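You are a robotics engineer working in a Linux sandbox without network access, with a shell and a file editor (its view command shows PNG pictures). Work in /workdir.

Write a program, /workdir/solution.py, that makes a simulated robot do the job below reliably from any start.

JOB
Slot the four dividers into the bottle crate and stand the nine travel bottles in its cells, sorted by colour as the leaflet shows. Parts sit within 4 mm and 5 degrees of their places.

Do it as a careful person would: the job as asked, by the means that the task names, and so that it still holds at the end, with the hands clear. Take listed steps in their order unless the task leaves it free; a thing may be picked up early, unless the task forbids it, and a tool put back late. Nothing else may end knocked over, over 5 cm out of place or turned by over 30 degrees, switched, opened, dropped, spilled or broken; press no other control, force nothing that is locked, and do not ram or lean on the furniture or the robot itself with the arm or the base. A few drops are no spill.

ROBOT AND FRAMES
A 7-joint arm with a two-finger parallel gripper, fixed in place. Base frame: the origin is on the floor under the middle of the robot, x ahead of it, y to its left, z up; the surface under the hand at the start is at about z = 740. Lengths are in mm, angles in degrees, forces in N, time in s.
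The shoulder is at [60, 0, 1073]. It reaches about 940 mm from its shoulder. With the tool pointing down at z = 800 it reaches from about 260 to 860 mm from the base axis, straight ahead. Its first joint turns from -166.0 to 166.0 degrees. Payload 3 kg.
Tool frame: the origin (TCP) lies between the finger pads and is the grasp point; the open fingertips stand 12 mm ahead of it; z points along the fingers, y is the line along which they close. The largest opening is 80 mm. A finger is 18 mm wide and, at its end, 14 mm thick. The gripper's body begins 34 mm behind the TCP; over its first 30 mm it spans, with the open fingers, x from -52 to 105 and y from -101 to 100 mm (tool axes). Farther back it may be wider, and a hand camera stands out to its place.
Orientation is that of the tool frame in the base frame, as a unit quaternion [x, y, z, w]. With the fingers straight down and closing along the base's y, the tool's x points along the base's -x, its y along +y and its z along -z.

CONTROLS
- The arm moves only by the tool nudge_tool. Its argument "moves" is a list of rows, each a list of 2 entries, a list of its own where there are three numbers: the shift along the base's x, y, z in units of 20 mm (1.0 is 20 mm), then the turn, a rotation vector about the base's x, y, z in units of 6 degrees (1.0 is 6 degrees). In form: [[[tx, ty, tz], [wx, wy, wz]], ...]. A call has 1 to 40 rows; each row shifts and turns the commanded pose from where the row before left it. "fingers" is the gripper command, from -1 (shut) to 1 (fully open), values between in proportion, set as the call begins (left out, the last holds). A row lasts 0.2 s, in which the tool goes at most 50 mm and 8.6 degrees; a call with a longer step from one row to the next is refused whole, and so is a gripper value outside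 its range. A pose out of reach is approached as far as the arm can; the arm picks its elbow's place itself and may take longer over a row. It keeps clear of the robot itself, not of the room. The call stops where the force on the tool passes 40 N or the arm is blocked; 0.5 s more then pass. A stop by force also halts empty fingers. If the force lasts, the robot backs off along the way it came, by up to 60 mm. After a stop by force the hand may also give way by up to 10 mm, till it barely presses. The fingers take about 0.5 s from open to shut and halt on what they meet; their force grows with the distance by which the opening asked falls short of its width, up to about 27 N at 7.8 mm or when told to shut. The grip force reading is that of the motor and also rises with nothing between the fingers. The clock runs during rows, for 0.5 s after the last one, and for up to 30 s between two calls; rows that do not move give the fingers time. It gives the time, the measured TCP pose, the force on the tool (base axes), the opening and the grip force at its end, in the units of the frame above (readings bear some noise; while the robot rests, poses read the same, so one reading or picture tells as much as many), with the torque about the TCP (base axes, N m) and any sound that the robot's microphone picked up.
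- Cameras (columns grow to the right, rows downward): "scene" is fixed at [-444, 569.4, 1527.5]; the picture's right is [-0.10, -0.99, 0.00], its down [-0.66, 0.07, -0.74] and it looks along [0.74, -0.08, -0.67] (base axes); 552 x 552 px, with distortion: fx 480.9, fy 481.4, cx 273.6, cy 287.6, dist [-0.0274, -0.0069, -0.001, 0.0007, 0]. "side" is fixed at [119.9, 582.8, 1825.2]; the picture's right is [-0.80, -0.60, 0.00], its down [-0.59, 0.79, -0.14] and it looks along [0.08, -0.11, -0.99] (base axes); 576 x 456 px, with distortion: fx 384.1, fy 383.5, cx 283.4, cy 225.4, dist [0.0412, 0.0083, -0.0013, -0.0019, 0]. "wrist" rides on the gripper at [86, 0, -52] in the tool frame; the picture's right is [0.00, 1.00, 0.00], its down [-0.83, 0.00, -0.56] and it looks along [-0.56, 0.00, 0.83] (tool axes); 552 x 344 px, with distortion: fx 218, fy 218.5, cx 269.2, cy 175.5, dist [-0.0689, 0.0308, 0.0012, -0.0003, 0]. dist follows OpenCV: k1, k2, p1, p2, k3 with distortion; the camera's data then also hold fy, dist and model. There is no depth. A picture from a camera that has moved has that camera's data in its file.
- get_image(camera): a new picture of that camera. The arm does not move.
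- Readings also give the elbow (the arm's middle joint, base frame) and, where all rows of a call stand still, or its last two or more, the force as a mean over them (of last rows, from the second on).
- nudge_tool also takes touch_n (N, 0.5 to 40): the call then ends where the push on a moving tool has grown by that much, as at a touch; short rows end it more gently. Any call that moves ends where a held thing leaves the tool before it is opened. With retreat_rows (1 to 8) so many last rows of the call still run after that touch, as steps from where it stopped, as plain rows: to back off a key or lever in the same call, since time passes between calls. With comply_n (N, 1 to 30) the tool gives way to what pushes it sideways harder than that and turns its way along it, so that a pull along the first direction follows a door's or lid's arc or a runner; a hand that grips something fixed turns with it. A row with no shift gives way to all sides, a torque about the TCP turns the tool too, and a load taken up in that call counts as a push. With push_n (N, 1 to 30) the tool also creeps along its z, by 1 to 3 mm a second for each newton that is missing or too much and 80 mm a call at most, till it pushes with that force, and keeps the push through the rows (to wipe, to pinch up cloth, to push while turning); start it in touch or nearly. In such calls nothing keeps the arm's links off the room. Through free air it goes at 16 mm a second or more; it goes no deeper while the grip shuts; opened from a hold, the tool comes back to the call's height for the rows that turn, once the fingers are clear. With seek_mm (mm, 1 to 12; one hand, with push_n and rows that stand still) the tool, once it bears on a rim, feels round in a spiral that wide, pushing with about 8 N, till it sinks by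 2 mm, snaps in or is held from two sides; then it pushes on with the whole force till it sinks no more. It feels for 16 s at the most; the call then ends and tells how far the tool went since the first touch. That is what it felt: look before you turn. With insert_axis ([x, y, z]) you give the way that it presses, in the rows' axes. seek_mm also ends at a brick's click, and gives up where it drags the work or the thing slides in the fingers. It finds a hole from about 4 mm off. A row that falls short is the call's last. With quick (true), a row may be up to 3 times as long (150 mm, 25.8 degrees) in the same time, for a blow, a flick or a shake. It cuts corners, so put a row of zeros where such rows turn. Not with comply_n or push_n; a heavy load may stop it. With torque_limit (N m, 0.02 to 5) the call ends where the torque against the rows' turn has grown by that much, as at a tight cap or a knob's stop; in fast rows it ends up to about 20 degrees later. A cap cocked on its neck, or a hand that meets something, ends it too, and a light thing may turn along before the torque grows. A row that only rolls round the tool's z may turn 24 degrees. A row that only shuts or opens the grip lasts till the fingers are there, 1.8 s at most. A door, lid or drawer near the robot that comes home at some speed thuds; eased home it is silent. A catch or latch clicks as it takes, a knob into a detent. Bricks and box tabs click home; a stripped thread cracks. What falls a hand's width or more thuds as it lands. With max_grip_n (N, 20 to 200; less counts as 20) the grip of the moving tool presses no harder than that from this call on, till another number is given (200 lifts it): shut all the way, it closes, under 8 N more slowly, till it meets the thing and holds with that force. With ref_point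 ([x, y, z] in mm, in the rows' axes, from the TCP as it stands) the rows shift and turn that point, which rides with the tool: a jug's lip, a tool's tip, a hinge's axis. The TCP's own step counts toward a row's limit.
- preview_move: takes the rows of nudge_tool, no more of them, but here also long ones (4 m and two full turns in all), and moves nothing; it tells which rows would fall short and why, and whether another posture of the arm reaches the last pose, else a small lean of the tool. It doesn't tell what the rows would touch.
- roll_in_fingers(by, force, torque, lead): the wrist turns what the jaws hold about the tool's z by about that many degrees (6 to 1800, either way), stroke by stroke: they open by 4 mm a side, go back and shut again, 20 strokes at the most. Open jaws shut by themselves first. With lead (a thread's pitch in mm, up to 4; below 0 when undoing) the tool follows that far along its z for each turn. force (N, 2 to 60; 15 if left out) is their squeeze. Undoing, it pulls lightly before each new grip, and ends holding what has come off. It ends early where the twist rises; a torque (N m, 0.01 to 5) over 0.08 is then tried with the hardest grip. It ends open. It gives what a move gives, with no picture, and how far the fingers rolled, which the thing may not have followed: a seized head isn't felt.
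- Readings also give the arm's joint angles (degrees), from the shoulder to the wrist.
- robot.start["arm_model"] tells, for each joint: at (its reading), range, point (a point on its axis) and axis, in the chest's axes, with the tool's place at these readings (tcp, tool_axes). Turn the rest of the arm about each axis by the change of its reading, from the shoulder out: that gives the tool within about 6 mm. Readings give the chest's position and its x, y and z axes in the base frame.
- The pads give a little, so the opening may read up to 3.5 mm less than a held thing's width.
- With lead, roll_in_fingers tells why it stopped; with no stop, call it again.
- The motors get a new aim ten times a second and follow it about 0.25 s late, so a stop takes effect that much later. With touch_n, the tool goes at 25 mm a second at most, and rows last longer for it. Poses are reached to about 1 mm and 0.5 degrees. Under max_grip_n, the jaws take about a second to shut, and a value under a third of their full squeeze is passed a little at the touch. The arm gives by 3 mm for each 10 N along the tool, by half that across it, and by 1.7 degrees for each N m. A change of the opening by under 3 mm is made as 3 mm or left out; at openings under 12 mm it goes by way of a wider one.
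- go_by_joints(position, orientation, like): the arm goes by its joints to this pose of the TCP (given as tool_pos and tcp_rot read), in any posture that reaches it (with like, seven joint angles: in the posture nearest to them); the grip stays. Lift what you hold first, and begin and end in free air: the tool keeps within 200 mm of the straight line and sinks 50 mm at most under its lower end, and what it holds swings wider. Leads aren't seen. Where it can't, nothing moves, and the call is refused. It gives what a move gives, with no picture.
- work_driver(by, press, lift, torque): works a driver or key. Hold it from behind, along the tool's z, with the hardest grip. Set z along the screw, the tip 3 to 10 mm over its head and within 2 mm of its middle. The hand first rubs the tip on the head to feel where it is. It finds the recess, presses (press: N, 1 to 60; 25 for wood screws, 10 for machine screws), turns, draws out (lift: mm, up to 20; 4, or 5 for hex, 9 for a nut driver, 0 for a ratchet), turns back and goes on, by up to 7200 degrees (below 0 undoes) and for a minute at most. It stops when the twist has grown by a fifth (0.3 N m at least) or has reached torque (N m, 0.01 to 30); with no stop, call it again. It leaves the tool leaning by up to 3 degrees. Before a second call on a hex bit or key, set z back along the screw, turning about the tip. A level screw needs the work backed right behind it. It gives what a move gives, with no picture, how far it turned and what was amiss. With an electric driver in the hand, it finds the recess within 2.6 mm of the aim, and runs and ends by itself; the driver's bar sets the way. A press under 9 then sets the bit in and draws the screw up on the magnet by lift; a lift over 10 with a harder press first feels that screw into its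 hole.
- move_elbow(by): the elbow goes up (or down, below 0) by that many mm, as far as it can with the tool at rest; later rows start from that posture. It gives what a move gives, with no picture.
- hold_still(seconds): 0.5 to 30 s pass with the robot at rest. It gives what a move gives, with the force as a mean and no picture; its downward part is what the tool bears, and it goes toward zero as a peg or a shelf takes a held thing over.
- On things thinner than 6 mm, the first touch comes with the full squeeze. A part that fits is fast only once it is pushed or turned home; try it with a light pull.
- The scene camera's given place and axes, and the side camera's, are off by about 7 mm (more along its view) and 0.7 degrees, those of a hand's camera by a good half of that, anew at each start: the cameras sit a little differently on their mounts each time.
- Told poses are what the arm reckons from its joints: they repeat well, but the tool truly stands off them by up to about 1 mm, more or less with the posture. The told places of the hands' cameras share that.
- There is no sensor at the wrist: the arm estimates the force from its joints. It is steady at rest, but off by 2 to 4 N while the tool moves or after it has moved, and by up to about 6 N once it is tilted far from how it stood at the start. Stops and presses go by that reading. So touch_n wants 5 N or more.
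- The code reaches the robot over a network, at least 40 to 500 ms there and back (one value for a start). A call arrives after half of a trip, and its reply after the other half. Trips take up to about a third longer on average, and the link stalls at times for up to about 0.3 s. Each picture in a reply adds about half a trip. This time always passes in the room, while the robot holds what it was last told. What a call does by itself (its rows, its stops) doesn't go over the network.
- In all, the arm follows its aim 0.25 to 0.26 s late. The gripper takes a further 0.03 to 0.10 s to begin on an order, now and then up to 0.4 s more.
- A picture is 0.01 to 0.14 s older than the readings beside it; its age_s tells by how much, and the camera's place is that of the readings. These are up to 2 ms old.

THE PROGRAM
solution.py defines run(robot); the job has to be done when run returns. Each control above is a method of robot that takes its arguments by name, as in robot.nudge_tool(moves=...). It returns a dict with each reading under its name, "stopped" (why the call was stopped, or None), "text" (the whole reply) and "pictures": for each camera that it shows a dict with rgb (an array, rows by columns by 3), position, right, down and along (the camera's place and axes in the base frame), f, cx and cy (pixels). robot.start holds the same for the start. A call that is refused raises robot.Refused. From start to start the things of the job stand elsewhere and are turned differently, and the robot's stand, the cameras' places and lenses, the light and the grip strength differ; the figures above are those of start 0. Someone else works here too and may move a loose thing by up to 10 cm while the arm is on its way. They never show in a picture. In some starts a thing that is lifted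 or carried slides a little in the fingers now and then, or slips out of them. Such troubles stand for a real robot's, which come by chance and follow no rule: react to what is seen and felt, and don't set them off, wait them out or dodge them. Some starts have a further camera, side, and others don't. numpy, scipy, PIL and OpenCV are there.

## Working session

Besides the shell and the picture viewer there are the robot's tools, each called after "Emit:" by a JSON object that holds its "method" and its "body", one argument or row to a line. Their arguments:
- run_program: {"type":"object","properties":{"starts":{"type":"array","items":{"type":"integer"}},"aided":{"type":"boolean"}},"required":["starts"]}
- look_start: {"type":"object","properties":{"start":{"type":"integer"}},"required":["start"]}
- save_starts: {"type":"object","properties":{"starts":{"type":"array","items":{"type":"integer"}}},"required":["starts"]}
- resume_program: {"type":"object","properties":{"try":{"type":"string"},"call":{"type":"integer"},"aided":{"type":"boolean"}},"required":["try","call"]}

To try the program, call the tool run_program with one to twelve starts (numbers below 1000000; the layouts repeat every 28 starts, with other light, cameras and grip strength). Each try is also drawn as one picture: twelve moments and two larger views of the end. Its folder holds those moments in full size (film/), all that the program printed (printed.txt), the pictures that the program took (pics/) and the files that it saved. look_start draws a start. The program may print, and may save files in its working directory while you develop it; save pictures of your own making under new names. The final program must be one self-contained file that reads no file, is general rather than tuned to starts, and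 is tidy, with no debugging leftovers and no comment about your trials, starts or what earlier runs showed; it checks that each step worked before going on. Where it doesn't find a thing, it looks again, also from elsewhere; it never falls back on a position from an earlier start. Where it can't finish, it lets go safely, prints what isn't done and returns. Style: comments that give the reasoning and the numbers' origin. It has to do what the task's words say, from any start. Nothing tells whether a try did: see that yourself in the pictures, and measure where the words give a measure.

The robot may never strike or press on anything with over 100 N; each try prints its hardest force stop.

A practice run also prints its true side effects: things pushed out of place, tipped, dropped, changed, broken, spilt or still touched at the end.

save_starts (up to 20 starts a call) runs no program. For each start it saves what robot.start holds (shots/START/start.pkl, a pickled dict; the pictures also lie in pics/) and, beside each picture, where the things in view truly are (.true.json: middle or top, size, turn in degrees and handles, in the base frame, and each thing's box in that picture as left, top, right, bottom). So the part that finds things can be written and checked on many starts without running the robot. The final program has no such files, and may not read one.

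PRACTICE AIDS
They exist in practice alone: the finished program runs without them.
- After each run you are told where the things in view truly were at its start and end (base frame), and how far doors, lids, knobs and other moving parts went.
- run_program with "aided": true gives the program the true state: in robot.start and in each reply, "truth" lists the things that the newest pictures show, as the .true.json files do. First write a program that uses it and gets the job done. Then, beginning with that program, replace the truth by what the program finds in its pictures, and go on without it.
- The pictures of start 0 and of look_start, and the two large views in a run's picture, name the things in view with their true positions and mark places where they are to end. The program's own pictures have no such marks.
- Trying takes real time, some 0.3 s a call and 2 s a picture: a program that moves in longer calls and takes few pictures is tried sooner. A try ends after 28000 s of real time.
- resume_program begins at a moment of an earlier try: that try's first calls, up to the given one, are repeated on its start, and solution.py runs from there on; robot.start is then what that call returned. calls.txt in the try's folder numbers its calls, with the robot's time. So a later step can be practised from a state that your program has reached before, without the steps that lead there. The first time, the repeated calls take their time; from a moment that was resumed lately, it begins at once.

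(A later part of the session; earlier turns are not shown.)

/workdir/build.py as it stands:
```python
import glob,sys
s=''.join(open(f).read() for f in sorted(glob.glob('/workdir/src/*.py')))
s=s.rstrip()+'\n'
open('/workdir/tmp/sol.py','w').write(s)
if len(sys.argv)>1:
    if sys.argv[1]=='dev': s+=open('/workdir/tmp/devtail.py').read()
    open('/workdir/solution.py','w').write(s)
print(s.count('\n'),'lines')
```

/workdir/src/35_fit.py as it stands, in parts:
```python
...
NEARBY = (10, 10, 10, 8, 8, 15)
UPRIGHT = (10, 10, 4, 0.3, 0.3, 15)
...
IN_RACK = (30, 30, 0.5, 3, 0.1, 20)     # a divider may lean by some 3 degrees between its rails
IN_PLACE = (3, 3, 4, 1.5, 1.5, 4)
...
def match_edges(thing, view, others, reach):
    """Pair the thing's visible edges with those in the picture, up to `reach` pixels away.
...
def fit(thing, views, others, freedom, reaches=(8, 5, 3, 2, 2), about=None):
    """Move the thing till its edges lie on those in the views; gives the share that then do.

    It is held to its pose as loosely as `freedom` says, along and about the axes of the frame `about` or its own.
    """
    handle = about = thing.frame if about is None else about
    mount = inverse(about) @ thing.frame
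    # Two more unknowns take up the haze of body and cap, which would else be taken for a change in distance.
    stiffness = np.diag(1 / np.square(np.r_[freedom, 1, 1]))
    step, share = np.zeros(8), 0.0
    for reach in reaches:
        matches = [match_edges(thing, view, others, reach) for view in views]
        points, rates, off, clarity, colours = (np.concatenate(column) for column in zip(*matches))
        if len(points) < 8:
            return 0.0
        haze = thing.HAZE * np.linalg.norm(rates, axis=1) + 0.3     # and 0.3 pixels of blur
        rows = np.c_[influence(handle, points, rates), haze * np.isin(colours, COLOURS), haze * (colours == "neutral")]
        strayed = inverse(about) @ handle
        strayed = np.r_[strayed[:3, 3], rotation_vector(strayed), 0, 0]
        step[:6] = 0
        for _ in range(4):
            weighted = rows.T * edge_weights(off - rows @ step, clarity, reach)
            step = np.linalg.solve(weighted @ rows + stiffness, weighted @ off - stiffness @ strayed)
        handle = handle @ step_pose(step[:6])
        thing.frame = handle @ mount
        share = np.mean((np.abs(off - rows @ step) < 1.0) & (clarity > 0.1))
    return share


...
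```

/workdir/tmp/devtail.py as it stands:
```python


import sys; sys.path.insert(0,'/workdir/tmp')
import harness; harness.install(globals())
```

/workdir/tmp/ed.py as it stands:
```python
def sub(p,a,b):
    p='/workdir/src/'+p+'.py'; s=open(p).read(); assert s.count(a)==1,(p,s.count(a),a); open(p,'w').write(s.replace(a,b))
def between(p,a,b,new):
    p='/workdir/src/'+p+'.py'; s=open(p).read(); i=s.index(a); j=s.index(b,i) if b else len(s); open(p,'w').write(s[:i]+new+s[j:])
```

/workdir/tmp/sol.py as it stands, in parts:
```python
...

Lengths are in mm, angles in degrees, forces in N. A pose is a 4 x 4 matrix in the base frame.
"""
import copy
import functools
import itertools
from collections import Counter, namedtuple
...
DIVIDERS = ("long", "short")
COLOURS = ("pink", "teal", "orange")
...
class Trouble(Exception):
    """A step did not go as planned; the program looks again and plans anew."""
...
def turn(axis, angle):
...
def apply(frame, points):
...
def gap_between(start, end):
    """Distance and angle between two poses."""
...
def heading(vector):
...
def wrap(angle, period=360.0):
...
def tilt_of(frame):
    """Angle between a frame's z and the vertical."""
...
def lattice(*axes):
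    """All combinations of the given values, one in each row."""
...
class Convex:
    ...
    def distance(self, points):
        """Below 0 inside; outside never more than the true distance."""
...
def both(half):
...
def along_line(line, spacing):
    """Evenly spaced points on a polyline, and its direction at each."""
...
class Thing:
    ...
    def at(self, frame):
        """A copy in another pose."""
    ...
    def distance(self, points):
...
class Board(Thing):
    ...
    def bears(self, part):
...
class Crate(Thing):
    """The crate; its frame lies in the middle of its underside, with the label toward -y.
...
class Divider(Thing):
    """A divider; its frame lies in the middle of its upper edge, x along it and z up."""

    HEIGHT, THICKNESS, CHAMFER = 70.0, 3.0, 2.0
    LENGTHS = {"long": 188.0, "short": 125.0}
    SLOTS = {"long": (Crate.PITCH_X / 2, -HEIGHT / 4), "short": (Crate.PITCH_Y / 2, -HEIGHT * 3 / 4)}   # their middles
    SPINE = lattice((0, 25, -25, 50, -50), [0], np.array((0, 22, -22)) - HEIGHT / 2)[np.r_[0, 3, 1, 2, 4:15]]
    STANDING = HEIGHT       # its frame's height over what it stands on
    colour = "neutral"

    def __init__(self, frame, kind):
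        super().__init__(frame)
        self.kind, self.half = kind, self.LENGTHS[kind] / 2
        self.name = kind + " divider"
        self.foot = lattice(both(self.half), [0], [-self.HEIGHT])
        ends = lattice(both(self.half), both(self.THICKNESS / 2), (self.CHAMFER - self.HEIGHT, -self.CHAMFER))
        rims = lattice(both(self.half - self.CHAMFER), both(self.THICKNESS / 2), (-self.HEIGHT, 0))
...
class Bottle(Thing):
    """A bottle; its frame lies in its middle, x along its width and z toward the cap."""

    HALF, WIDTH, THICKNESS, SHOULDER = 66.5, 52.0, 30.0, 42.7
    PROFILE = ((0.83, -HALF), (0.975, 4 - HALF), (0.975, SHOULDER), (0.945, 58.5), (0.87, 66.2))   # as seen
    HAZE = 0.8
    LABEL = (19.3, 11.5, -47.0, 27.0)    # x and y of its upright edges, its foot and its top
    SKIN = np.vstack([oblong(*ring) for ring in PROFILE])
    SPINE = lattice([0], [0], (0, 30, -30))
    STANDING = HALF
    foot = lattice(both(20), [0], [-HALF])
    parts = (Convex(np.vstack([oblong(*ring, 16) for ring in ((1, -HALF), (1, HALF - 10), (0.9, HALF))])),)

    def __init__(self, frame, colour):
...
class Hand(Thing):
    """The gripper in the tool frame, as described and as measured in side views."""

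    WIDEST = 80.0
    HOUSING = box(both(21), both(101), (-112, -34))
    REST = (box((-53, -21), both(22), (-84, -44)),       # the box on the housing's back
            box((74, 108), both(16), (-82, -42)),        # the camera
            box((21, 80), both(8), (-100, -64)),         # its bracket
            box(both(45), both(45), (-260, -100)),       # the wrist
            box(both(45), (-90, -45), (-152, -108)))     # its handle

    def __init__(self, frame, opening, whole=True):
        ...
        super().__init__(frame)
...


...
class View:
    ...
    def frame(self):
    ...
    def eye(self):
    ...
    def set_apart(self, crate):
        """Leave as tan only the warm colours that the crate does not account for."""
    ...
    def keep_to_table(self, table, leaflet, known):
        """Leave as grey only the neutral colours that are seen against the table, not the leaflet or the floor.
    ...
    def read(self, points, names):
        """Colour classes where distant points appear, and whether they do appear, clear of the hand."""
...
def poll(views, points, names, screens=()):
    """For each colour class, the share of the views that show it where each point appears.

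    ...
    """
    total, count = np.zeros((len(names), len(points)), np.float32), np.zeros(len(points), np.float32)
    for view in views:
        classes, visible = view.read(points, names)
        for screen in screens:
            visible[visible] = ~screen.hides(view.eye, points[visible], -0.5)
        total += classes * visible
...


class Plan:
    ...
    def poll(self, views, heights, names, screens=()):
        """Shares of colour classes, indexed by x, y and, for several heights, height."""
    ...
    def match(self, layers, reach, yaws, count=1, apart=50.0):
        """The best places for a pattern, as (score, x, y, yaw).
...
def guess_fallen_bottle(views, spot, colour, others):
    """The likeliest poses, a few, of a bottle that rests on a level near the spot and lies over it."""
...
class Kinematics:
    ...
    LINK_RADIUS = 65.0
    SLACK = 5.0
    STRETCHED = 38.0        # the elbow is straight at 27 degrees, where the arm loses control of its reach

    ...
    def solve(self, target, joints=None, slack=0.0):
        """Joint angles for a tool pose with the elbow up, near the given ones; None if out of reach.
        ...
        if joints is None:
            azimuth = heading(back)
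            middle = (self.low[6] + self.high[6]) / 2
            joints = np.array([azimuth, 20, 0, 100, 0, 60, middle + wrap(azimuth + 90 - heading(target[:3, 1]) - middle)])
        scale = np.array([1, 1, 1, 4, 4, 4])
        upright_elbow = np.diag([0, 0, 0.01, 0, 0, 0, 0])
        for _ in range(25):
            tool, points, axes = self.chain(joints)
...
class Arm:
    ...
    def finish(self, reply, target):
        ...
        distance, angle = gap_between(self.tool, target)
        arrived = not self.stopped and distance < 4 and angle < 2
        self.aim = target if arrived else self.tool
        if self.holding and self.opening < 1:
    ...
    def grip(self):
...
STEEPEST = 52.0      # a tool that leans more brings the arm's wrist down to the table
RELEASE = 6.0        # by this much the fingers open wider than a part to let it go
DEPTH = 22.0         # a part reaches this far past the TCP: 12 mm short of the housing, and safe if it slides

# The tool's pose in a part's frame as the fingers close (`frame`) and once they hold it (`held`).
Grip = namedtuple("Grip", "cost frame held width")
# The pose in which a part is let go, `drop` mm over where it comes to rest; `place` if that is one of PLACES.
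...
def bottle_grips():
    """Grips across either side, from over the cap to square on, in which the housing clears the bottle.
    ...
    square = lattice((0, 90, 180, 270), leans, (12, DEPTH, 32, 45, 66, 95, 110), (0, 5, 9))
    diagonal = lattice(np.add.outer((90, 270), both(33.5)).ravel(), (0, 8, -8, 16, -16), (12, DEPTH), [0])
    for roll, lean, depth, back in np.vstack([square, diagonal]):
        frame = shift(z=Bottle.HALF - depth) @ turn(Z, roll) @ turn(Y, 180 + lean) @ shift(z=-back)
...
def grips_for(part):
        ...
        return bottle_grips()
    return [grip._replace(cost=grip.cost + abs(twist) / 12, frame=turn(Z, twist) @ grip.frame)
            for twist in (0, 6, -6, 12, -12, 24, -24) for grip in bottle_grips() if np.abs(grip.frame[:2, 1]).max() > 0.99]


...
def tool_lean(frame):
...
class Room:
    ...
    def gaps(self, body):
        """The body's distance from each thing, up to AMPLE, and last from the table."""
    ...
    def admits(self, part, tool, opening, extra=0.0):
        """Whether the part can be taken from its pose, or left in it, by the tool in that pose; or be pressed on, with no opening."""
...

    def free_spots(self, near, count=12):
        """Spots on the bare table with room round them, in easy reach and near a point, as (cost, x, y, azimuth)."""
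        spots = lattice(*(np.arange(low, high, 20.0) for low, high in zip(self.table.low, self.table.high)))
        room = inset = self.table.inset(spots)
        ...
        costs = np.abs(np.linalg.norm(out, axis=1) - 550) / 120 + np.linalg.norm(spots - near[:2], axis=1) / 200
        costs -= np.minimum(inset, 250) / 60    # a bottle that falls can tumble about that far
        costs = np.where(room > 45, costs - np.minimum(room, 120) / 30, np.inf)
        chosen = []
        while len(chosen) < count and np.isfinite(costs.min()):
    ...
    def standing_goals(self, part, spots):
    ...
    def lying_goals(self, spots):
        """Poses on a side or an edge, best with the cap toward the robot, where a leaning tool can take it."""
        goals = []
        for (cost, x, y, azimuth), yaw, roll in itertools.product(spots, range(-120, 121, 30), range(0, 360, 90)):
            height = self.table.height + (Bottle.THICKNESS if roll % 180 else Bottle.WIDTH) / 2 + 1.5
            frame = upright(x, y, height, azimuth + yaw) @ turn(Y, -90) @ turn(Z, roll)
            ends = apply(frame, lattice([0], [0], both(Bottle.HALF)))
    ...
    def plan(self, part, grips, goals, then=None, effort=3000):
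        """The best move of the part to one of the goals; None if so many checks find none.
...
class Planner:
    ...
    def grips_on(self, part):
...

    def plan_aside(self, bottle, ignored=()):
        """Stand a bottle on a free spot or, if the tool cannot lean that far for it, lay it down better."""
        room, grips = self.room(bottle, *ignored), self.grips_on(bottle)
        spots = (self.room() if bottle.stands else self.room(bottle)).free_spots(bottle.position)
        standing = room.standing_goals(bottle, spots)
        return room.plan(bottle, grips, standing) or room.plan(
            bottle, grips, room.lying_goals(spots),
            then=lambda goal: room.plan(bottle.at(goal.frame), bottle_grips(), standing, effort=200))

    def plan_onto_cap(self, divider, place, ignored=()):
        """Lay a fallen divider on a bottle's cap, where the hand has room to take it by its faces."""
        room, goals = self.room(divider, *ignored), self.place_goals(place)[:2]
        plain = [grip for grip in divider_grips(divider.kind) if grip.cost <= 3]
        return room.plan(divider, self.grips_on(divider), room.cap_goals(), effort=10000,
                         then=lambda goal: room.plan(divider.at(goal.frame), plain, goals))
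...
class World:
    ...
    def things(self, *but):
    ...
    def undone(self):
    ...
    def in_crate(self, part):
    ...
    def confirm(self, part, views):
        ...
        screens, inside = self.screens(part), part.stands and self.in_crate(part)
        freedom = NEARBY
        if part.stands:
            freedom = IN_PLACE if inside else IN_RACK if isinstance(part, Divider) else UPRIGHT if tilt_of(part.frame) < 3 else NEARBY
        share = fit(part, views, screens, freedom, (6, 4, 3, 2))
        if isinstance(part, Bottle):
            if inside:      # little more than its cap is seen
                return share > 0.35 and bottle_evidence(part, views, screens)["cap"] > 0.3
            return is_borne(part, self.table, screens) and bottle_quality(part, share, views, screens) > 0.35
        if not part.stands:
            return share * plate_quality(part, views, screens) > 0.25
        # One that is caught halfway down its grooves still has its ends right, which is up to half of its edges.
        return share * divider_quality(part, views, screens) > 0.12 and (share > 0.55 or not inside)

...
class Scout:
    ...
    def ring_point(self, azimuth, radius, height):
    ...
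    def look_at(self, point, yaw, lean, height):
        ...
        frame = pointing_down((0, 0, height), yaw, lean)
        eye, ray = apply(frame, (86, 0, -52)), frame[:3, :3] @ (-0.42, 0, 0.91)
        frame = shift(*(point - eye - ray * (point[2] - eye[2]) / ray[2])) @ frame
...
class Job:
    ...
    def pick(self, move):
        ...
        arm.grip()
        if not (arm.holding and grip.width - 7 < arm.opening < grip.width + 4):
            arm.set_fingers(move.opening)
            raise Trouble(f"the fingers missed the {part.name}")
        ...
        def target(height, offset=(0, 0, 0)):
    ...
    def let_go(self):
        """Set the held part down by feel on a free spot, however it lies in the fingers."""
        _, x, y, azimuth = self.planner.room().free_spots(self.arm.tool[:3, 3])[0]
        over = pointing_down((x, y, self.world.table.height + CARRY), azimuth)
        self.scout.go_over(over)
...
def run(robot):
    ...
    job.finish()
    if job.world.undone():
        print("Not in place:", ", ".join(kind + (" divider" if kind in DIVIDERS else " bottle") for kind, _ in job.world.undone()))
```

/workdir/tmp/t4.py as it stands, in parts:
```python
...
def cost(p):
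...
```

```bash
cd /workdir/tmp && cat > e4.py <<'E'
from ed import *
sub('60_plan','''    def free_spots(self, near, count=12):
        """Spots on the bare table with room round them, in easy reach and near a point, as (cost, x, y, azimuth)."""
''','''    def free_spots(self, near, berth=TUMBLE, count=12):
        """Spots on the bare table with room round them, as (cost, x, y, azimuth).

        The best are in easy reach, near the given point and by `berth` inside the table's edge.
        """
''')
sub('60_plan','''        costs -= np.minimum(inset, 250) / 60    # a bottle that falls can tumble about that far
        costs = np.where(room > 45, costs - np.minimum(room, 120) / 30, np.inf)
''','''        costs = np.where(room > 45, costs - np.minimum(room, 120) / 30 - np.minimum(inset, berth) / 70, np.inf)
''')
sub('60_plan','''RELEASE = 6.0 ''','''TUMBLE = 180.0       # a bottle that slips and topples over comes to lie within this distance, as a rule
RELEASE = 6.0 ''')
between('60_plan','    def plan_aside(self','    def plan_onto_cap','''    def plan_aside(self, bottle, ignored=()):
        """Stand a bottle on a free spot or, if the tool cannot lean that far for it, lay it down better."""
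        room, grips = self.room(bottle, *ignored), self.grips_on(bottle)
        for berth in (TUMBLE, 0):
            spots = (self.room() if bottle.stands else self.room(bottle)).free_spots(bottle.position, berth)
            standing = room.standing_goals(bottle, spots)
            move = room.plan(bottle, grips, standing) or room.plan(
                bottle, grips, room.lying_goals(spots),
                then=lambda goal: room.plan(bottle.at(goal.frame), bottle_grips(), standing, effort=200))
            if move:
                return move
        return None

''')
E
python3 e4.py && cd .. && python3 build.py && cd tmp && (python3 psim.py 025_start339 025_start344 025_start356 025_start357 022_start316 022_start317 022_start319 > o1.txt & python3 psim.py 022_start322 022_start323 022_start325 023_start327 023_start328 023_start329 023_start330 023_start334 025_start353 > o2.txt; wait); cat o1.txt o2.txt | sed -E 's/[a-z]-?[01]\[c[^]]*\] ?//g' | cut -c1-400
```

```text
2349 lines
025_start339 o*[c-1.9 w52/70 z44 l29/14 sc in277 r772] p*[c4.6 w52/60 z40 l45/45 high in246 r804] 
025_start344 p_[c-3.4 w52/61 z0 l1/0 sc in175 r639] p*[c-1.7 w52/70 z38 l44/45 sc in175 r639] o_[c-4.7 w52/70 z0 l3/0 sc in265 r605] o*[c-1.0 w52/61 z48 l44/45 sc in265 r605] 
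025_start356 t*[c-2.6 w52/70 z44 l35/14 high in336 r640 6s] p_[c1.5 w52/60 z-43 l4/0 sc in339 r698 6s] p*[c0.4 w52/61 z38 l44/45 sc in339 r698] 
025_start357 t_[c-2.6 w52/70 z0 l2/0 sc in311 r724 3s] t*[c-0.5 w52/70 z38 l44/45 sc in325 r707] 
022_start316 p_[c-2.9 w52/70 z44 l2/0 sc in180 r639] p*[c-0.8 w52/61 z38 l44/45 sc in180 r639] o_[c-4.7 w52/70 z0 l2/0 sc in280 r605] o*[c-1.0 w52/61 z48 l44/45 sc in280 r605] 
022_start317 t_[c2.4 w52/60 z1 l16/15 high in102 r553 20s] t*[c-0.9 w52/70 z38 l44/45 sc in102 r553] 
022_start319 
022_start322 o_[c-0.9 w30/48 z-43 l2/0 sc in113 r682 5s] o*[c-0.1 w30/48 z48 l44/45 high in113 r682] 
022_start323 t_[c-2.0 w52/70 z34 l1/0 sc in320 r541] t*[c1.0 w52/70 z40 l44/45 high in320 r541] p_[c-3.8 w30/48 z0 l2/0 sc in160 r635] p*[c-1.4 w30/48 z48 l44/45 sc in160 r635] 
022_start325 o_[c-4.7 w52/70 z0 l0/0 sc in240 r689] o*[c-1.4 w52/70 z38 l44/45 high in240 r689] 
023_start327 p_[c-0.8 w52/70 z-28 l1/0 high in120 r668 3s] p*[c-0.3 w52/70 z38 l44/45 sc in120 r668] 
023_start328 t*[c-2.6 w52/70 z44 l35/14 high in325 r640 7s] p_[c1.5 w52/60 z-43 l5/0 sc in339 r698 6s] p*[c0.5 w52/61 z38 l44/45 sc in339 r698] 
023_start329 t_[c-3.3 w52/70 z0 l1/0 sc in303 r724 3s] t*[c-0.4 w52/70 z38 l44/45 sc in314 r707] 
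023_start330 t_[c-1.0 w52/70 z-43 l3/0 sc in240 r701 3s] t*[c1.0 w52/61 z38 l44/45 sc in180 r769] 
023_start334 p_[c-2.1 w52/70 z-28 l1/0 sc in113 r602] p*[c-0.9 w52/70 z38 l44/45 sc in113 r602] 
025_start353 o_[c-4.0 w52/70 z0 l0/0 sc in220 r695] o*[c-1.4 w52/70 z38 l44/45 high in220 r695] 
```

```bash
cd /workdir && cp -r src tmp/src_025 && awk 'length>120 {print FILENAME":"FNR": "$0}' src/*.py; python3 -m pyflakes tmp/sol.py 2>&1 | head; python3 - <<'E'
import ast,re,collections
s=open('/workdir/tmp/sol.py').read(); t=ast.parse(s)
names=collections.Counter(re.findall(r'\b[A-Za-z_]\w*\b',s))
defs=set()
for n in ast.walk(t):
    if isinstance(n,(ast.FunctionDef,ast.ClassDef)): defs.add(n.name)
    elif isinstance(n,ast.Name) and isinstance(n.ctx,ast.Store): defs.add(n.id)
    elif isinstance(n,ast.Attribute) and isinstance(n.ctx,ast.Store): defs.add(n.attr)
    elif isinstance(n,ast.arg): defs.add(n.arg)
    elif isinstance(n,ast.alias): defs.add(n.asname or n.name)
print([d for d in defs if names[d]<2])
E
```

```text
src/00_head.py:28: PLACES = [(kind, side) for kind in DIVIDERS for side in (1, -1)] + [(kind, row) for kind in COLOURS for row in (1, -1, 0)]
src/20_shapes.py:238:         """Seen edge-on, only the 3 mm of its lower corner tell where along itself it is, so they count several times."""
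src/20_shapes.py:292:                     result.append((*along_line([(x, y, foot), (x, y, top)][::1 if x * y > 0 else -1], spacing), self.colour))
src/40_find.py:264:     guesses = [guess for floor in floors for guess in guess_fallen_bottle(views, np.r_[spot[:2], floor], colour, others)]
src/40_find.py:345:         quality, part = max((locate(views, spot, kind, table, others + found) for kind in set(kinds)), key=itemgetter(0))
src/50_arm.py:42:             joints = np.array([azimuth, 20, 0, 100, 0, 60, middle + wrap(azimuth + 90 - heading(target[:3, 1]) - middle)])
src/50_arm.py:51:             step = np.linalg.solve(rates @ rates.T + 0.1 * np.eye(7) + upright_elbow, rates @ error - upright_elbow @ joints)
src/50_arm.py:109:             count = int(max(np.linalg.norm(step[:3]) / self.ROW_SHIFT, np.linalg.norm(step[3:]) / self.ROW_TURN) / pace) + 1
src/60_plan.py:26:     for side, along, lean, depth in itertools.product((0, 180), (0, 25, -25, 45, -45, 65, -65), (0, 10, -10, 20, -20), (DEPTH, 10)):
src/60_plan.py:44:     for side, roll, along, skew, lean in lattice((90, -90), (0, 180), np.linspace(-1, 1, 9), range(-15, 16, 5), (0, 8, -8, 16, -16)):
src/60_plan.py:80:             for twist in (0, 6, -6, 12, -12, 24, -24) for grip in bottle_grips() if np.abs(grip.frame[:2, 1]).max() > 0.99]
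src/60_plan.py:140:         """The pose raised to carrying height. A level tool is turned down, or its housing would reach to the leaflet."""
src/60_plan.py:173:         """Whether the part can be taken from its pose, or left in it, by the tool in that pose; or be pressed on, with no opening."""
src/60_plan.py:193:         return free and tool_lean(tool) < STEEPEST + self.slack and self.admits(there, tool, grip.width and grip.width + RELEASE)
src/60_plan.py:253:             room = min(thing.distance(bottle.position) for thing in self.things if thing is not bottle and not thing.GROUND)
src/60_plan.py:260:         """How far from a part's middle the nearest high thing is, seen from above; the housing needs no more than 120 mm."""
src/60_plan.py:275:         """How wide the fingers can come down round the part, with what cost. Wide is better, and so is room beside them."""
src/60_plan.py:327:         failed = Counter(frame.tobytes() for position, frame in self.failures if np.linalg.norm(position - part.position) < 20)
src/60_plan.py:331:         """A part may go in either way round. Where the fingers cannot follow it all the way, it slides down the rest."""
src/60_plan.py:363:         """Stand the bottle that is nearest to a fallen divider on a free spot: it is then out of the way, and its cap is free."""
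src/60_plan.py:365:         bottles = sorted((bottle for bottle in gaps if gaps[bottle] < within and bottle not in self.parked), key=gaps.get)
src/60_plan.py:422:         # The housing reaches 101 mm to the sides: a fallen bottle nearer to the crate is best fetched before that fills.
src/60_plan.py:424:         urgent += [bottle for bottle in bottles if bottle.stands and world.in_crate(bottle)]     # before it is hemmed in
src/70_world.py:115:             freedom = IN_PLACE if inside else IN_RACK if isinstance(part, Divider) else UPRIGHT if tilt_of(part.frame) < 3 else NEARBY
src/70_world.py:127:         """Strike off the placed parts that are not seen in their places. Bottles hide the dividers, but also prove them."""
src/70_world.py:149:         """A bottle that has got into a cell shows little more than its cap; what is missing helps to tell its colour."""
src/70_world.py:163:             view.keep_to_table(self.table, self.leaflet, [thing for thing in self.things() if isinstance(thing, Divider) and thing.stands])
src/70_world.py:169:         for board in sorted(self.boards, key=lambda board: sum(board.bears(part) for part in self.loose if part.kind in COLOURS)):
src/75_scout.py:58:         for slip in sorted(lattice((0, 8, -8, 16, -16), [0], (0, 8, 16, 24, -8), [0], (0, 8, -8), [0]), key=np.linalg.norm):
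src/75_scout.py:89:                 if poll([views[azimuth]], np.array([self.ring_point(*at) for at in wedge]), ["table"])["table"].mean() < 0.06:
src/75_scout.py:108:         """A picture with the point a little above its middle, clear of the fingers; None if the hand cannot get there."""
src/80_job.py:39:         """Look from aside, look from near and bring the fingers to the part. Tells whether the plan held on those looks."""
src/80_job.py:236:         """Stand the held divider on the table, where it settles level between the loosened fingers, and grip it anew."""
src/80_job.py:247:         """After a setback, try the place again: a divider once it is levelled. A bottle is then put aside, to be gripped anew."""
src/80_job.py:321:         print("Not in place:", ", ".join(kind + (" divider" if kind in DIVIDERS else " bottle") for kind, _ in job.world.undone()))
python3.13: No module named pyflakes
[]
```

```bash
cd /workdir/tmp && cat > e5.py <<'E'
from ed import *
sub('00_head','''PLACES = [(kind, side) for kind in DIVIDERS for side in (1, -1)] + [(kind, row) for kind in COLOURS for row in (1, -1, 0)]
''','''PLACES = [*itertools.product(DIVIDERS, (1, -1)), *itertools.product(COLOURS, (1, -1, 0))]
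''')
sub('00_head','''Lengths are in mm, angles in degrees, forces in N. A pose is a 4 x 4 matrix in the base frame.
''','''Lengths are in mm, angles in degrees, forces in N. A pose is a 4 x 4 matrix in the base frame.
The robot's sizes come from its description, those of the things from measuring them in pictures.
A "share" is the part of a model's visible edges that lies within a pixel of an edge in the
pictures: 0.8 or more for a right pose in plain view, and about 0.3 by chance among clutter.
''')
sub('20_shapes','''        """Seen edge-on, only the 3 mm of its lower corner tell where along itself it is, so they count several times."""
''','''        """Seen edge-on, only the 3 mm of its lower corner tell where along itself it is, so they count sixfold."""
''')
sub('20_shapes','''                    result.append((*along_line([(x, y, foot), (x, y, top)][::1 if x * y > 0 else -1], spacing), self.colour))
''','''                    line = [(x, y, foot), (x, y, top)][::1 if x * y > 0 else -1]
                    result.append((*along_line(line, spacing), self.colour))
''')
sub('20_shapes','''    SLOTS = {"long": (Crate.PITCH_X / 2, -HEIGHT / 4), "short": (Crate.PITCH_Y / 2, -HEIGHT * 3 / 4)}   # their middles
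    SPINE = lattice((0, 25, -25, 50, -50), [0], np.array((0, 22, -22)) - HEIGHT / 2)[np.r_[0, 3, 1, 2, 4:15]]
''','''    SLOTS = {"long": (Crate.PITCH_X / 2, -HEIGHT / 4), "short": (Crate.PITCH_Y / 2, -HEIGHT * 3 / 4)}   # their middles
    # Points to press on: the middle first, and next one along its length.
    SPINE = lattice((0, 25, -25, 50, -50), [0], np.array((0, 22, -22)) - HEIGHT / 2)[np.r_[0, 3, 1, 2, 4:15]]
''')
sub('20_shapes','''    PROFILE = ((0.83, -HALF), (0.975, 4 - HALF), (0.975, SHOULDER), (0.945, 58.5), (0.87, 66.2))   # as seen
''','''    PROFILE = ((0.83, -HALF), (0.975, 4 - HALF), (0.975, SHOULDER), (0.945, 58.5), (0.87, 66.2))   # scale and z
''')
sub('20_shapes','''    WIDEST = 80.0
''','''    WIDEST = 80.0
    CAMERA = (86, 0, -52)
''')
sub('35_fit','''        matches = [match_edges(thing, view, others, reach) for view in views]
        points, rates, off, clarity, colours = (np.concatenate(column) for column in zip(*matches))
        if len(points) < 8:
            return 0.0
''','''        matches = [match_edges(thing, view, others, reach) for view in views]
        if sum(len(match[0]) for match in matches) < len(step):
            return 0.0
        points, rates, off, clarity, colours = (np.concatenate(column) for column in zip(*matches))
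''')
sub('40_find','''    guesses = [guess for floor in floors for guess in guess_fallen_bottle(views, np.r_[spot[:2], floor], colour, others)]
''','''    guesses = sum((guess_fallen_bottle(views, np.r_[spot[:2], floor], colour, others) for floor in floors), [])
''')
sub('40_find','''        quality, part = max((locate(views, spot, kind, table, others + found) for kind in set(kinds)), key=itemgetter(0))
''','''        candidates = [locate(views, spot, kind, table, others + found) for kind in sorted(set(kinds))]
        quality, part = max(candidates, key=itemgetter(0))
''')
sub('50_arm','''            azimuth = heading(back)
            middle = (self.low[6] + self.high[6]) / 2
            joints = np.array([azimuth, 20, 0, 100, 0, 60, middle + wrap(azimuth + 90 - heading(target[:3, 1]) - middle)])
        scale = np.array([1, 1, 1, 4, 4, 4])
        upright_elbow = np.diag([0, 0, 0.01, 0, 0, 0, 0])
''','''            azimuth, middle = heading(back), (self.low[6] + self.high[6]) / 2
            roll = middle + wrap(azimuth + 90 - heading(target[:3, 1]) - middle)
            joints = np.array([azimuth, 20, 0, 100, 0, 60, roll])     # the tool points down at half reach
        scale = np.array([1, 1, 1, 4, 4, 4])    # a degree at the wrist is 4 mm at the TCP
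        upright_elbow = np.diag([0, 0, 0.01, 0, 0, 0, 0])
''')
sub('50_arm','''            step = np.linalg.solve(rates @ rates.T + 0.1 * np.eye(7) + upright_elbow, rates @ error - upright_elbow @ joints)
''','''            damped = rates @ rates.T + 0.1 * np.eye(7) + upright_elbow
            step = np.linalg.solve(damped, rates @ error - upright_elbow @ joints)
''')
sub('50_arm','''            count = int(max(np.linalg.norm(step[:3]) / self.ROW_SHIFT, np.linalg.norm(step[3:]) / self.ROW_TURN) / pace) + 1
''','''            distance, angle = gap_between(last, target)
            count = int(max(distance / self.ROW_SHIFT, angle / self.ROW_TURN) / pace) + 1
''')
sub('50_arm','''    SLACK = 5.0
''','''    SLACK = 5.0             # degrees and mm that a plan keeps in hand for later corrections
''')
sub('50_arm','''        arrived = not self.stopped and distance < 4 and angle < 2
''','''        arrived = not self.stopped and distance < 4 and angle < 2      # four times the arm's usual error
''')
sub('60_plan','''    for side, along, lean, depth in itertools.product((0, 180), (0, 25, -25, 45, -45, 65, -65), (0, 10, -10, 20, -20), (DEPTH, 10)):
''','''    alongs, leans = (0, 25, -25, 45, -45, 65, -65), (0, 10, -10, 20, -20)
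    for side, along, lean, depth in lattice((0, 180), alongs, leans, (DEPTH, 10)):
''')
sub('60_plan','''    for side, roll, along, skew, lean in lattice((90, -90), (0, 180), np.linspace(-1, 1, 9), range(-15, 16, 5), (0, 8, -8, 16, -16)):
''','''    alongs, skews, leans = np.linspace(-1, 1, 9), range(-15, 16, 5), (0, 8, -8, 16, -16)
    for side, roll, along, skew, lean in lattice((90, -90), (0, 180), alongs, skews, leans):
''')
sub('60_plan','''    return [grip._replace(cost=grip.cost + abs(twist) / 12, frame=turn(Z, twist) @ grip.frame)
            for twist in (0, 6, -6, 12, -12, 24, -24) for grip in bottle_grips() if np.abs(grip.frame[:2, 1]).max() > 0.99]
''','''    square = [grip for grip in bottle_grips() if np.abs(grip.frame[:2, 1]).max() > 0.99]
    return [grip._replace(cost=grip.cost + abs(twist) / 12, frame=turn(Z, twist) @ grip.frame)
            for twist in (0, 6, -6, 12, -12, 24, -24) for grip in square]
''')
sub('60_plan','''    diagonal = lattice(np.add.outer((90, 270), both(33.5)).ravel(), (0, 8, -8, 16, -16), (12, DEPTH), [0])
''','''    # The cells' diagonal runs at 33.5 degrees to their long side.
    diagonal = lattice(np.add.outer((90, 270), both(33.5)).ravel(), (0, 8, -8, 16, -16), (12, DEPTH), [0])
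''')
sub('60_plan','''        """The pose raised to carrying height. A level tool is turned down, or its housing would reach to the leaflet."""
''','''        """The pose raised to carrying height. A level tool is turned down, or its housing would reach the leaflet."""
''')
sub('60_plan','''        """Whether the part can be taken from its pose, or left in it, by the tool in that pose; or be pressed on, with no opening."""
''','''        """Whether the tool can take the part, or leave it, in these poses; with no opening, press on it."""
''')
sub('60_plan','''        return free and tool_lean(tool) < STEEPEST + self.slack and self.admits(there, tool, grip.width and grip.width + RELEASE)
''','''        opening = grip.width and grip.width + RELEASE
        return free and tool_lean(tool) < STEEPEST + self.slack and self.admits(there, tool, opening)
''')
sub('60_plan','''        goals = []
        for bottle in (thing for thing in self.things if isinstance(thing, Bottle) and thing.stands):
            room = min(thing.distance(bottle.position) for thing in self.things if thing is not bottle and not thing.GROUND)
''','''        goals, high = [], [thing for thing in self.things if not thing.GROUND]
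        for bottle in (thing for thing in high if isinstance(thing, Bottle) and thing.stands):
            room = min(thing.distance(bottle.position) for thing in high if thing is not bottle)
''')
sub('60_plan','''        """How far from a part's middle the nearest high thing is, seen from above; the housing needs no more than 120 mm."""
''','''        """How far the nearest high thing is from a part's middle, seen from above; 120 mm do for the housing."""
''')
sub('60_plan','''        """How wide the fingers can come down round the part, with what cost. Wide is better, and so is room beside them."""
''','''        """At what cost and how wide the fingers can come down round the part. Wide and with room beside is best."""
''')
sub('60_plan','''        failed = Counter(frame.tobytes() for position, frame in self.failures if np.linalg.norm(position - part.position) < 20)
''','''        failed = Counter(frame.tobytes() for position, frame in self.failures
                         if np.linalg.norm(position - part.position) < 20)
''')
sub('60_plan','''        """A part may go in either way round. Where the fingers cannot follow it all the way, it slides down the rest."""
''','''        """A part may go in either way round. If the fingers cannot follow it all the way, it slides down the rest."""
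''')
sub('60_plan','''        """Stand the bottle that is nearest to a fallen divider on a free spot: it is then out of the way, and its cap is free."""
''','''        """Stand the bottle nearest to a fallen divider on a free spot: it is out of the way, and its cap is free."""
''')
sub('60_plan','''        bottles = sorted((bottle for bottle in gaps if gaps[bottle] < within and bottle not in self.parked), key=gaps.get)
''','''        bottles = [bottle for bottle in sorted(gaps, key=gaps.get) if gaps[bottle] < within and bottle not in self.parked]
'''.replace('[bottle for bottle in sorted(gaps, key=gaps.get) if gaps[bottle] < within and bottle not in self.parked]','[part for part in sorted(gaps, key=gaps.get) if gaps[part] < within and part not in self.parked]'))
sub('60_plan','''        # The housing reaches 101 mm to the sides: a fallen bottle nearer to the crate is best fetched before that fills.
''','''        # The housing reaches 101 mm to the sides, so a bottle that lies as near to the crate, or stands
        # amiss in it, is best fetched before the crate fills.
''')
sub('60_plan','''if bottle.stands and world.in_crate(bottle)]     # before it is hemmed in
''','''if bottle.stands and world.in_crate(bottle)]
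''')
sub('60_plan','''# The tool's pose in a part's frame as the fingers close (`frame`) and once they hold it (`held`).
''','''# Costs only rank the choices: about 1 for each thing that makes a move a little less sure.
# The tool's pose in a part's frame as the fingers close (`frame`) and once they hold it (`held`).
''')
sub('70_world','''        freedom = NEARBY
        if part.stands:
            freedom = IN_PLACE if inside else IN_RACK if isinstance(part, Divider) else UPRIGHT if tilt_of(part.frame) < 3 else NEARBY
''','''        if inside:
            freedom = IN_PLACE
        elif isinstance(part, Divider):
            freedom = IN_RACK if part.stands else NEARBY
        else:
            freedom = UPRIGHT if tilt_of(part.frame) < 3 else NEARBY
''')
sub('70_world','''        """Strike off the placed parts that are not seen in their places. Bottles hide the dividers, but also prove them."""
''','''        """Strike off the placed parts that are not seen in their places. Bottles hide the dividers, but prove them."""
''')
sub('70_world','''        """A bottle that has got into a cell shows little more than its cap; what is missing helps to tell its colour."""
''','''        """A bottle that has got into a cell shows little but its cap; what is missing helps to tell its colour."""
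''')
sub('70_world','''        for view in views:
            view.set_apart(self.crate)
            view.keep_to_table(self.table, self.leaflet, [thing for thing in self.things() if isinstance(thing, Divider) and thing.stands])
''','''        dividers = [thing for thing in self.things() if isinstance(thing, Divider) and thing.stands]
        for view in views:
            view.set_apart(self.crate)
            view.keep_to_table(self.table, self.leaflet, dividers)
''')
sub('70_world','''        for board in sorted(self.boards, key=lambda board: sum(board.bears(part) for part in self.loose if part.kind in COLOURS)):
''','''        bottles = [part for part in self.loose if isinstance(part, Bottle)]
        for board in sorted(self.boards, key=lambda board: sum(map(board.bears, bottles))):
''')
sub('75_scout','''        for slip in sorted(lattice((0, 8, -8, 16, -16), [0], (0, 8, 16, 24, -8), [0], (0, 8, -8), [0]), key=np.linalg.norm):
''','''        slips = lattice((0, 8, -8, 16, -16), [0], (0, 8, 16, 24, -8), [0], (0, 8, -8), [0])    # a fit bridges 4 mm
        for slip in sorted(slips, key=np.linalg.norm):
''')
sub('75_scout','''                if poll([views[azimuth]], np.array([self.ring_point(*at) for at in wedge]), ["table"])["table"].mean() < 0.06:
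''','''                ahead = np.array([self.ring_point(*at) for at in wedge])
                if poll([views[azimuth]], ahead, ["table"])["table"].mean() < 0.06:
''')
sub('75_scout','''        """A picture with the point a little above its middle, clear of the fingers; None if the hand cannot get there."""
''','''        """A picture with the point 9 degrees over its middle, clear of the fingers; None if out of reach."""
''')
sub('75_scout','apply(frame, (86, 0, -52))','apply(frame, Hand.CAMERA)')
sub('80_job','''        """Look from aside, look from near and bring the fingers to the part. Tells whether the plan held on those looks."""
''','''        """Look from aside, then from near, and bring the fingers to the part; tells whether the plan still held."""
''')
sub('80_job','''        """Stand the held divider on the table, where it settles level between the loosened fingers, and grip it anew."""
''','''        """Stand the held divider on the table, where it settles level in the loosened fingers, and grip it anew."""
''')
sub('80_job','''        """After a setback, try the place again: a divider once it is levelled. A bottle is then put aside, to be gripped anew."""
''','''        """After a setback, try the place again, with a divider once it is levelled.

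        A bottle that fails twice more is put aside, to be gripped anew.
        """
''')
sub('80_job','''    if job.world.undone():
        print("Not in place:", ", ".join(kind + (" divider" if kind in DIVIDERS else " bottle") for kind, _ in job.world.undone()))
''','''    undone = [kind + (" divider" if kind in DIVIDERS else " bottle") for kind, _ in job.world.undone()]
    if undone:
        print(f"Not in place: {', '.join(undone)}.")
''')
sub('80_job','''        if not (arm.holding and grip.width - 7 < arm.opening < grip.width + 4):
''','''        if not (arm.holding and grip.width - 7 < arm.opening < grip.width + 4):     # the pads give by 3.5 mm
''')
sub('80_job','''        _, x, y, azimuth = self.planner.room().free_spots(self.arm.tool[:3, 3])[0]
''','''        spots = self.planner.room().free_spots(self.arm.tool[:3, 3])
        if not spots:
            raise Trouble("the table has no free spot")
        _, x, y, azimuth = spots[0]
''')
E
python3 e5.py && cd .. && python3 build.py && awk 'length>120 {print FILENAME":"FNR": "$0}' src/*.py; cd tmp; python3 psim.py 025_start339 022_start322 | cut -c1-700
```

```text
2380 lines
025_start339 o*[c-1.9 w52/70 z44 l29/14 sc in277 r772] p*[c4.6 w52/60 z40 l45/45 high in246 r804] l1[c0.1 w3/21 z-22 l0/0] l-1[c3.9 w3/21 z-22 l9/10] s1[c0.1 w3/21 z-22 l0/0] s-1[c0.1 w3/21 z-22 l0/0] p1[c0.8 w52/70 z44 l14/14] p-1[c0.3 w52/70 z44 l0/0] p0[c1.0 w52/70 z49 l0/0] t1[c0.1 w30/48 z44 l0/0] t-1[c0.1 w30/48 z44 l0/0] t0[c2.8 w48/66 z54 l0/0 3s] o1[c0.1 w30/48 z44 l0/0] o-1[c0.1 w30/48 z44 l0/0] o0[c2.8 w48/66 z54 l0/0 4s]
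022_start322 l1[c0.1 w3/21 z-22 l0/0] l-1[c0.1 w3/21 z-22 l0/0] s1[c0.1 w3/21 z-22 l0/0] s-1[c0.1 w3/21 z-22 l0/0] p1[c0.1 w30/48 z44 l0/0] p-1[c0.1 w30/48 z44 l0/0] p0[c0.3 w52/70 z44 l0/0] t1[c0.1 w30/48 z44 l0/0] t-1[c0.1 w30/48 z44 l0/0] t0[c2.8 w48/66 z54 l0/0] o1[c0.1 w30/48 z44 l0/0] o-1[c0.1 w30/48 z44 l0/0] o_[c-0.9 w30/48 z-43 l2/0 sc in113 r682 5s] o*[c-0.1 w30/48 z48 l44/45 high in113 r682] o0[c2.8 w48/66 z54 l0/0 3s]
```

```bash
cd /workdir/tmp && python3 - <<'E'
from ed import *
sub('00_head','''pictures: 0.8 or more for a right pose in plain view, and about 0.3 by chance among clutter.
''','''pictures: 0.8 or more for a right pose in plain view, and less where the thing is far or in clutter.
''')
E
cd .. && python3 build.py final && cp solution.py tmp/final_026.py && python3 -c "import solution"
```

```text
2380 lines
```

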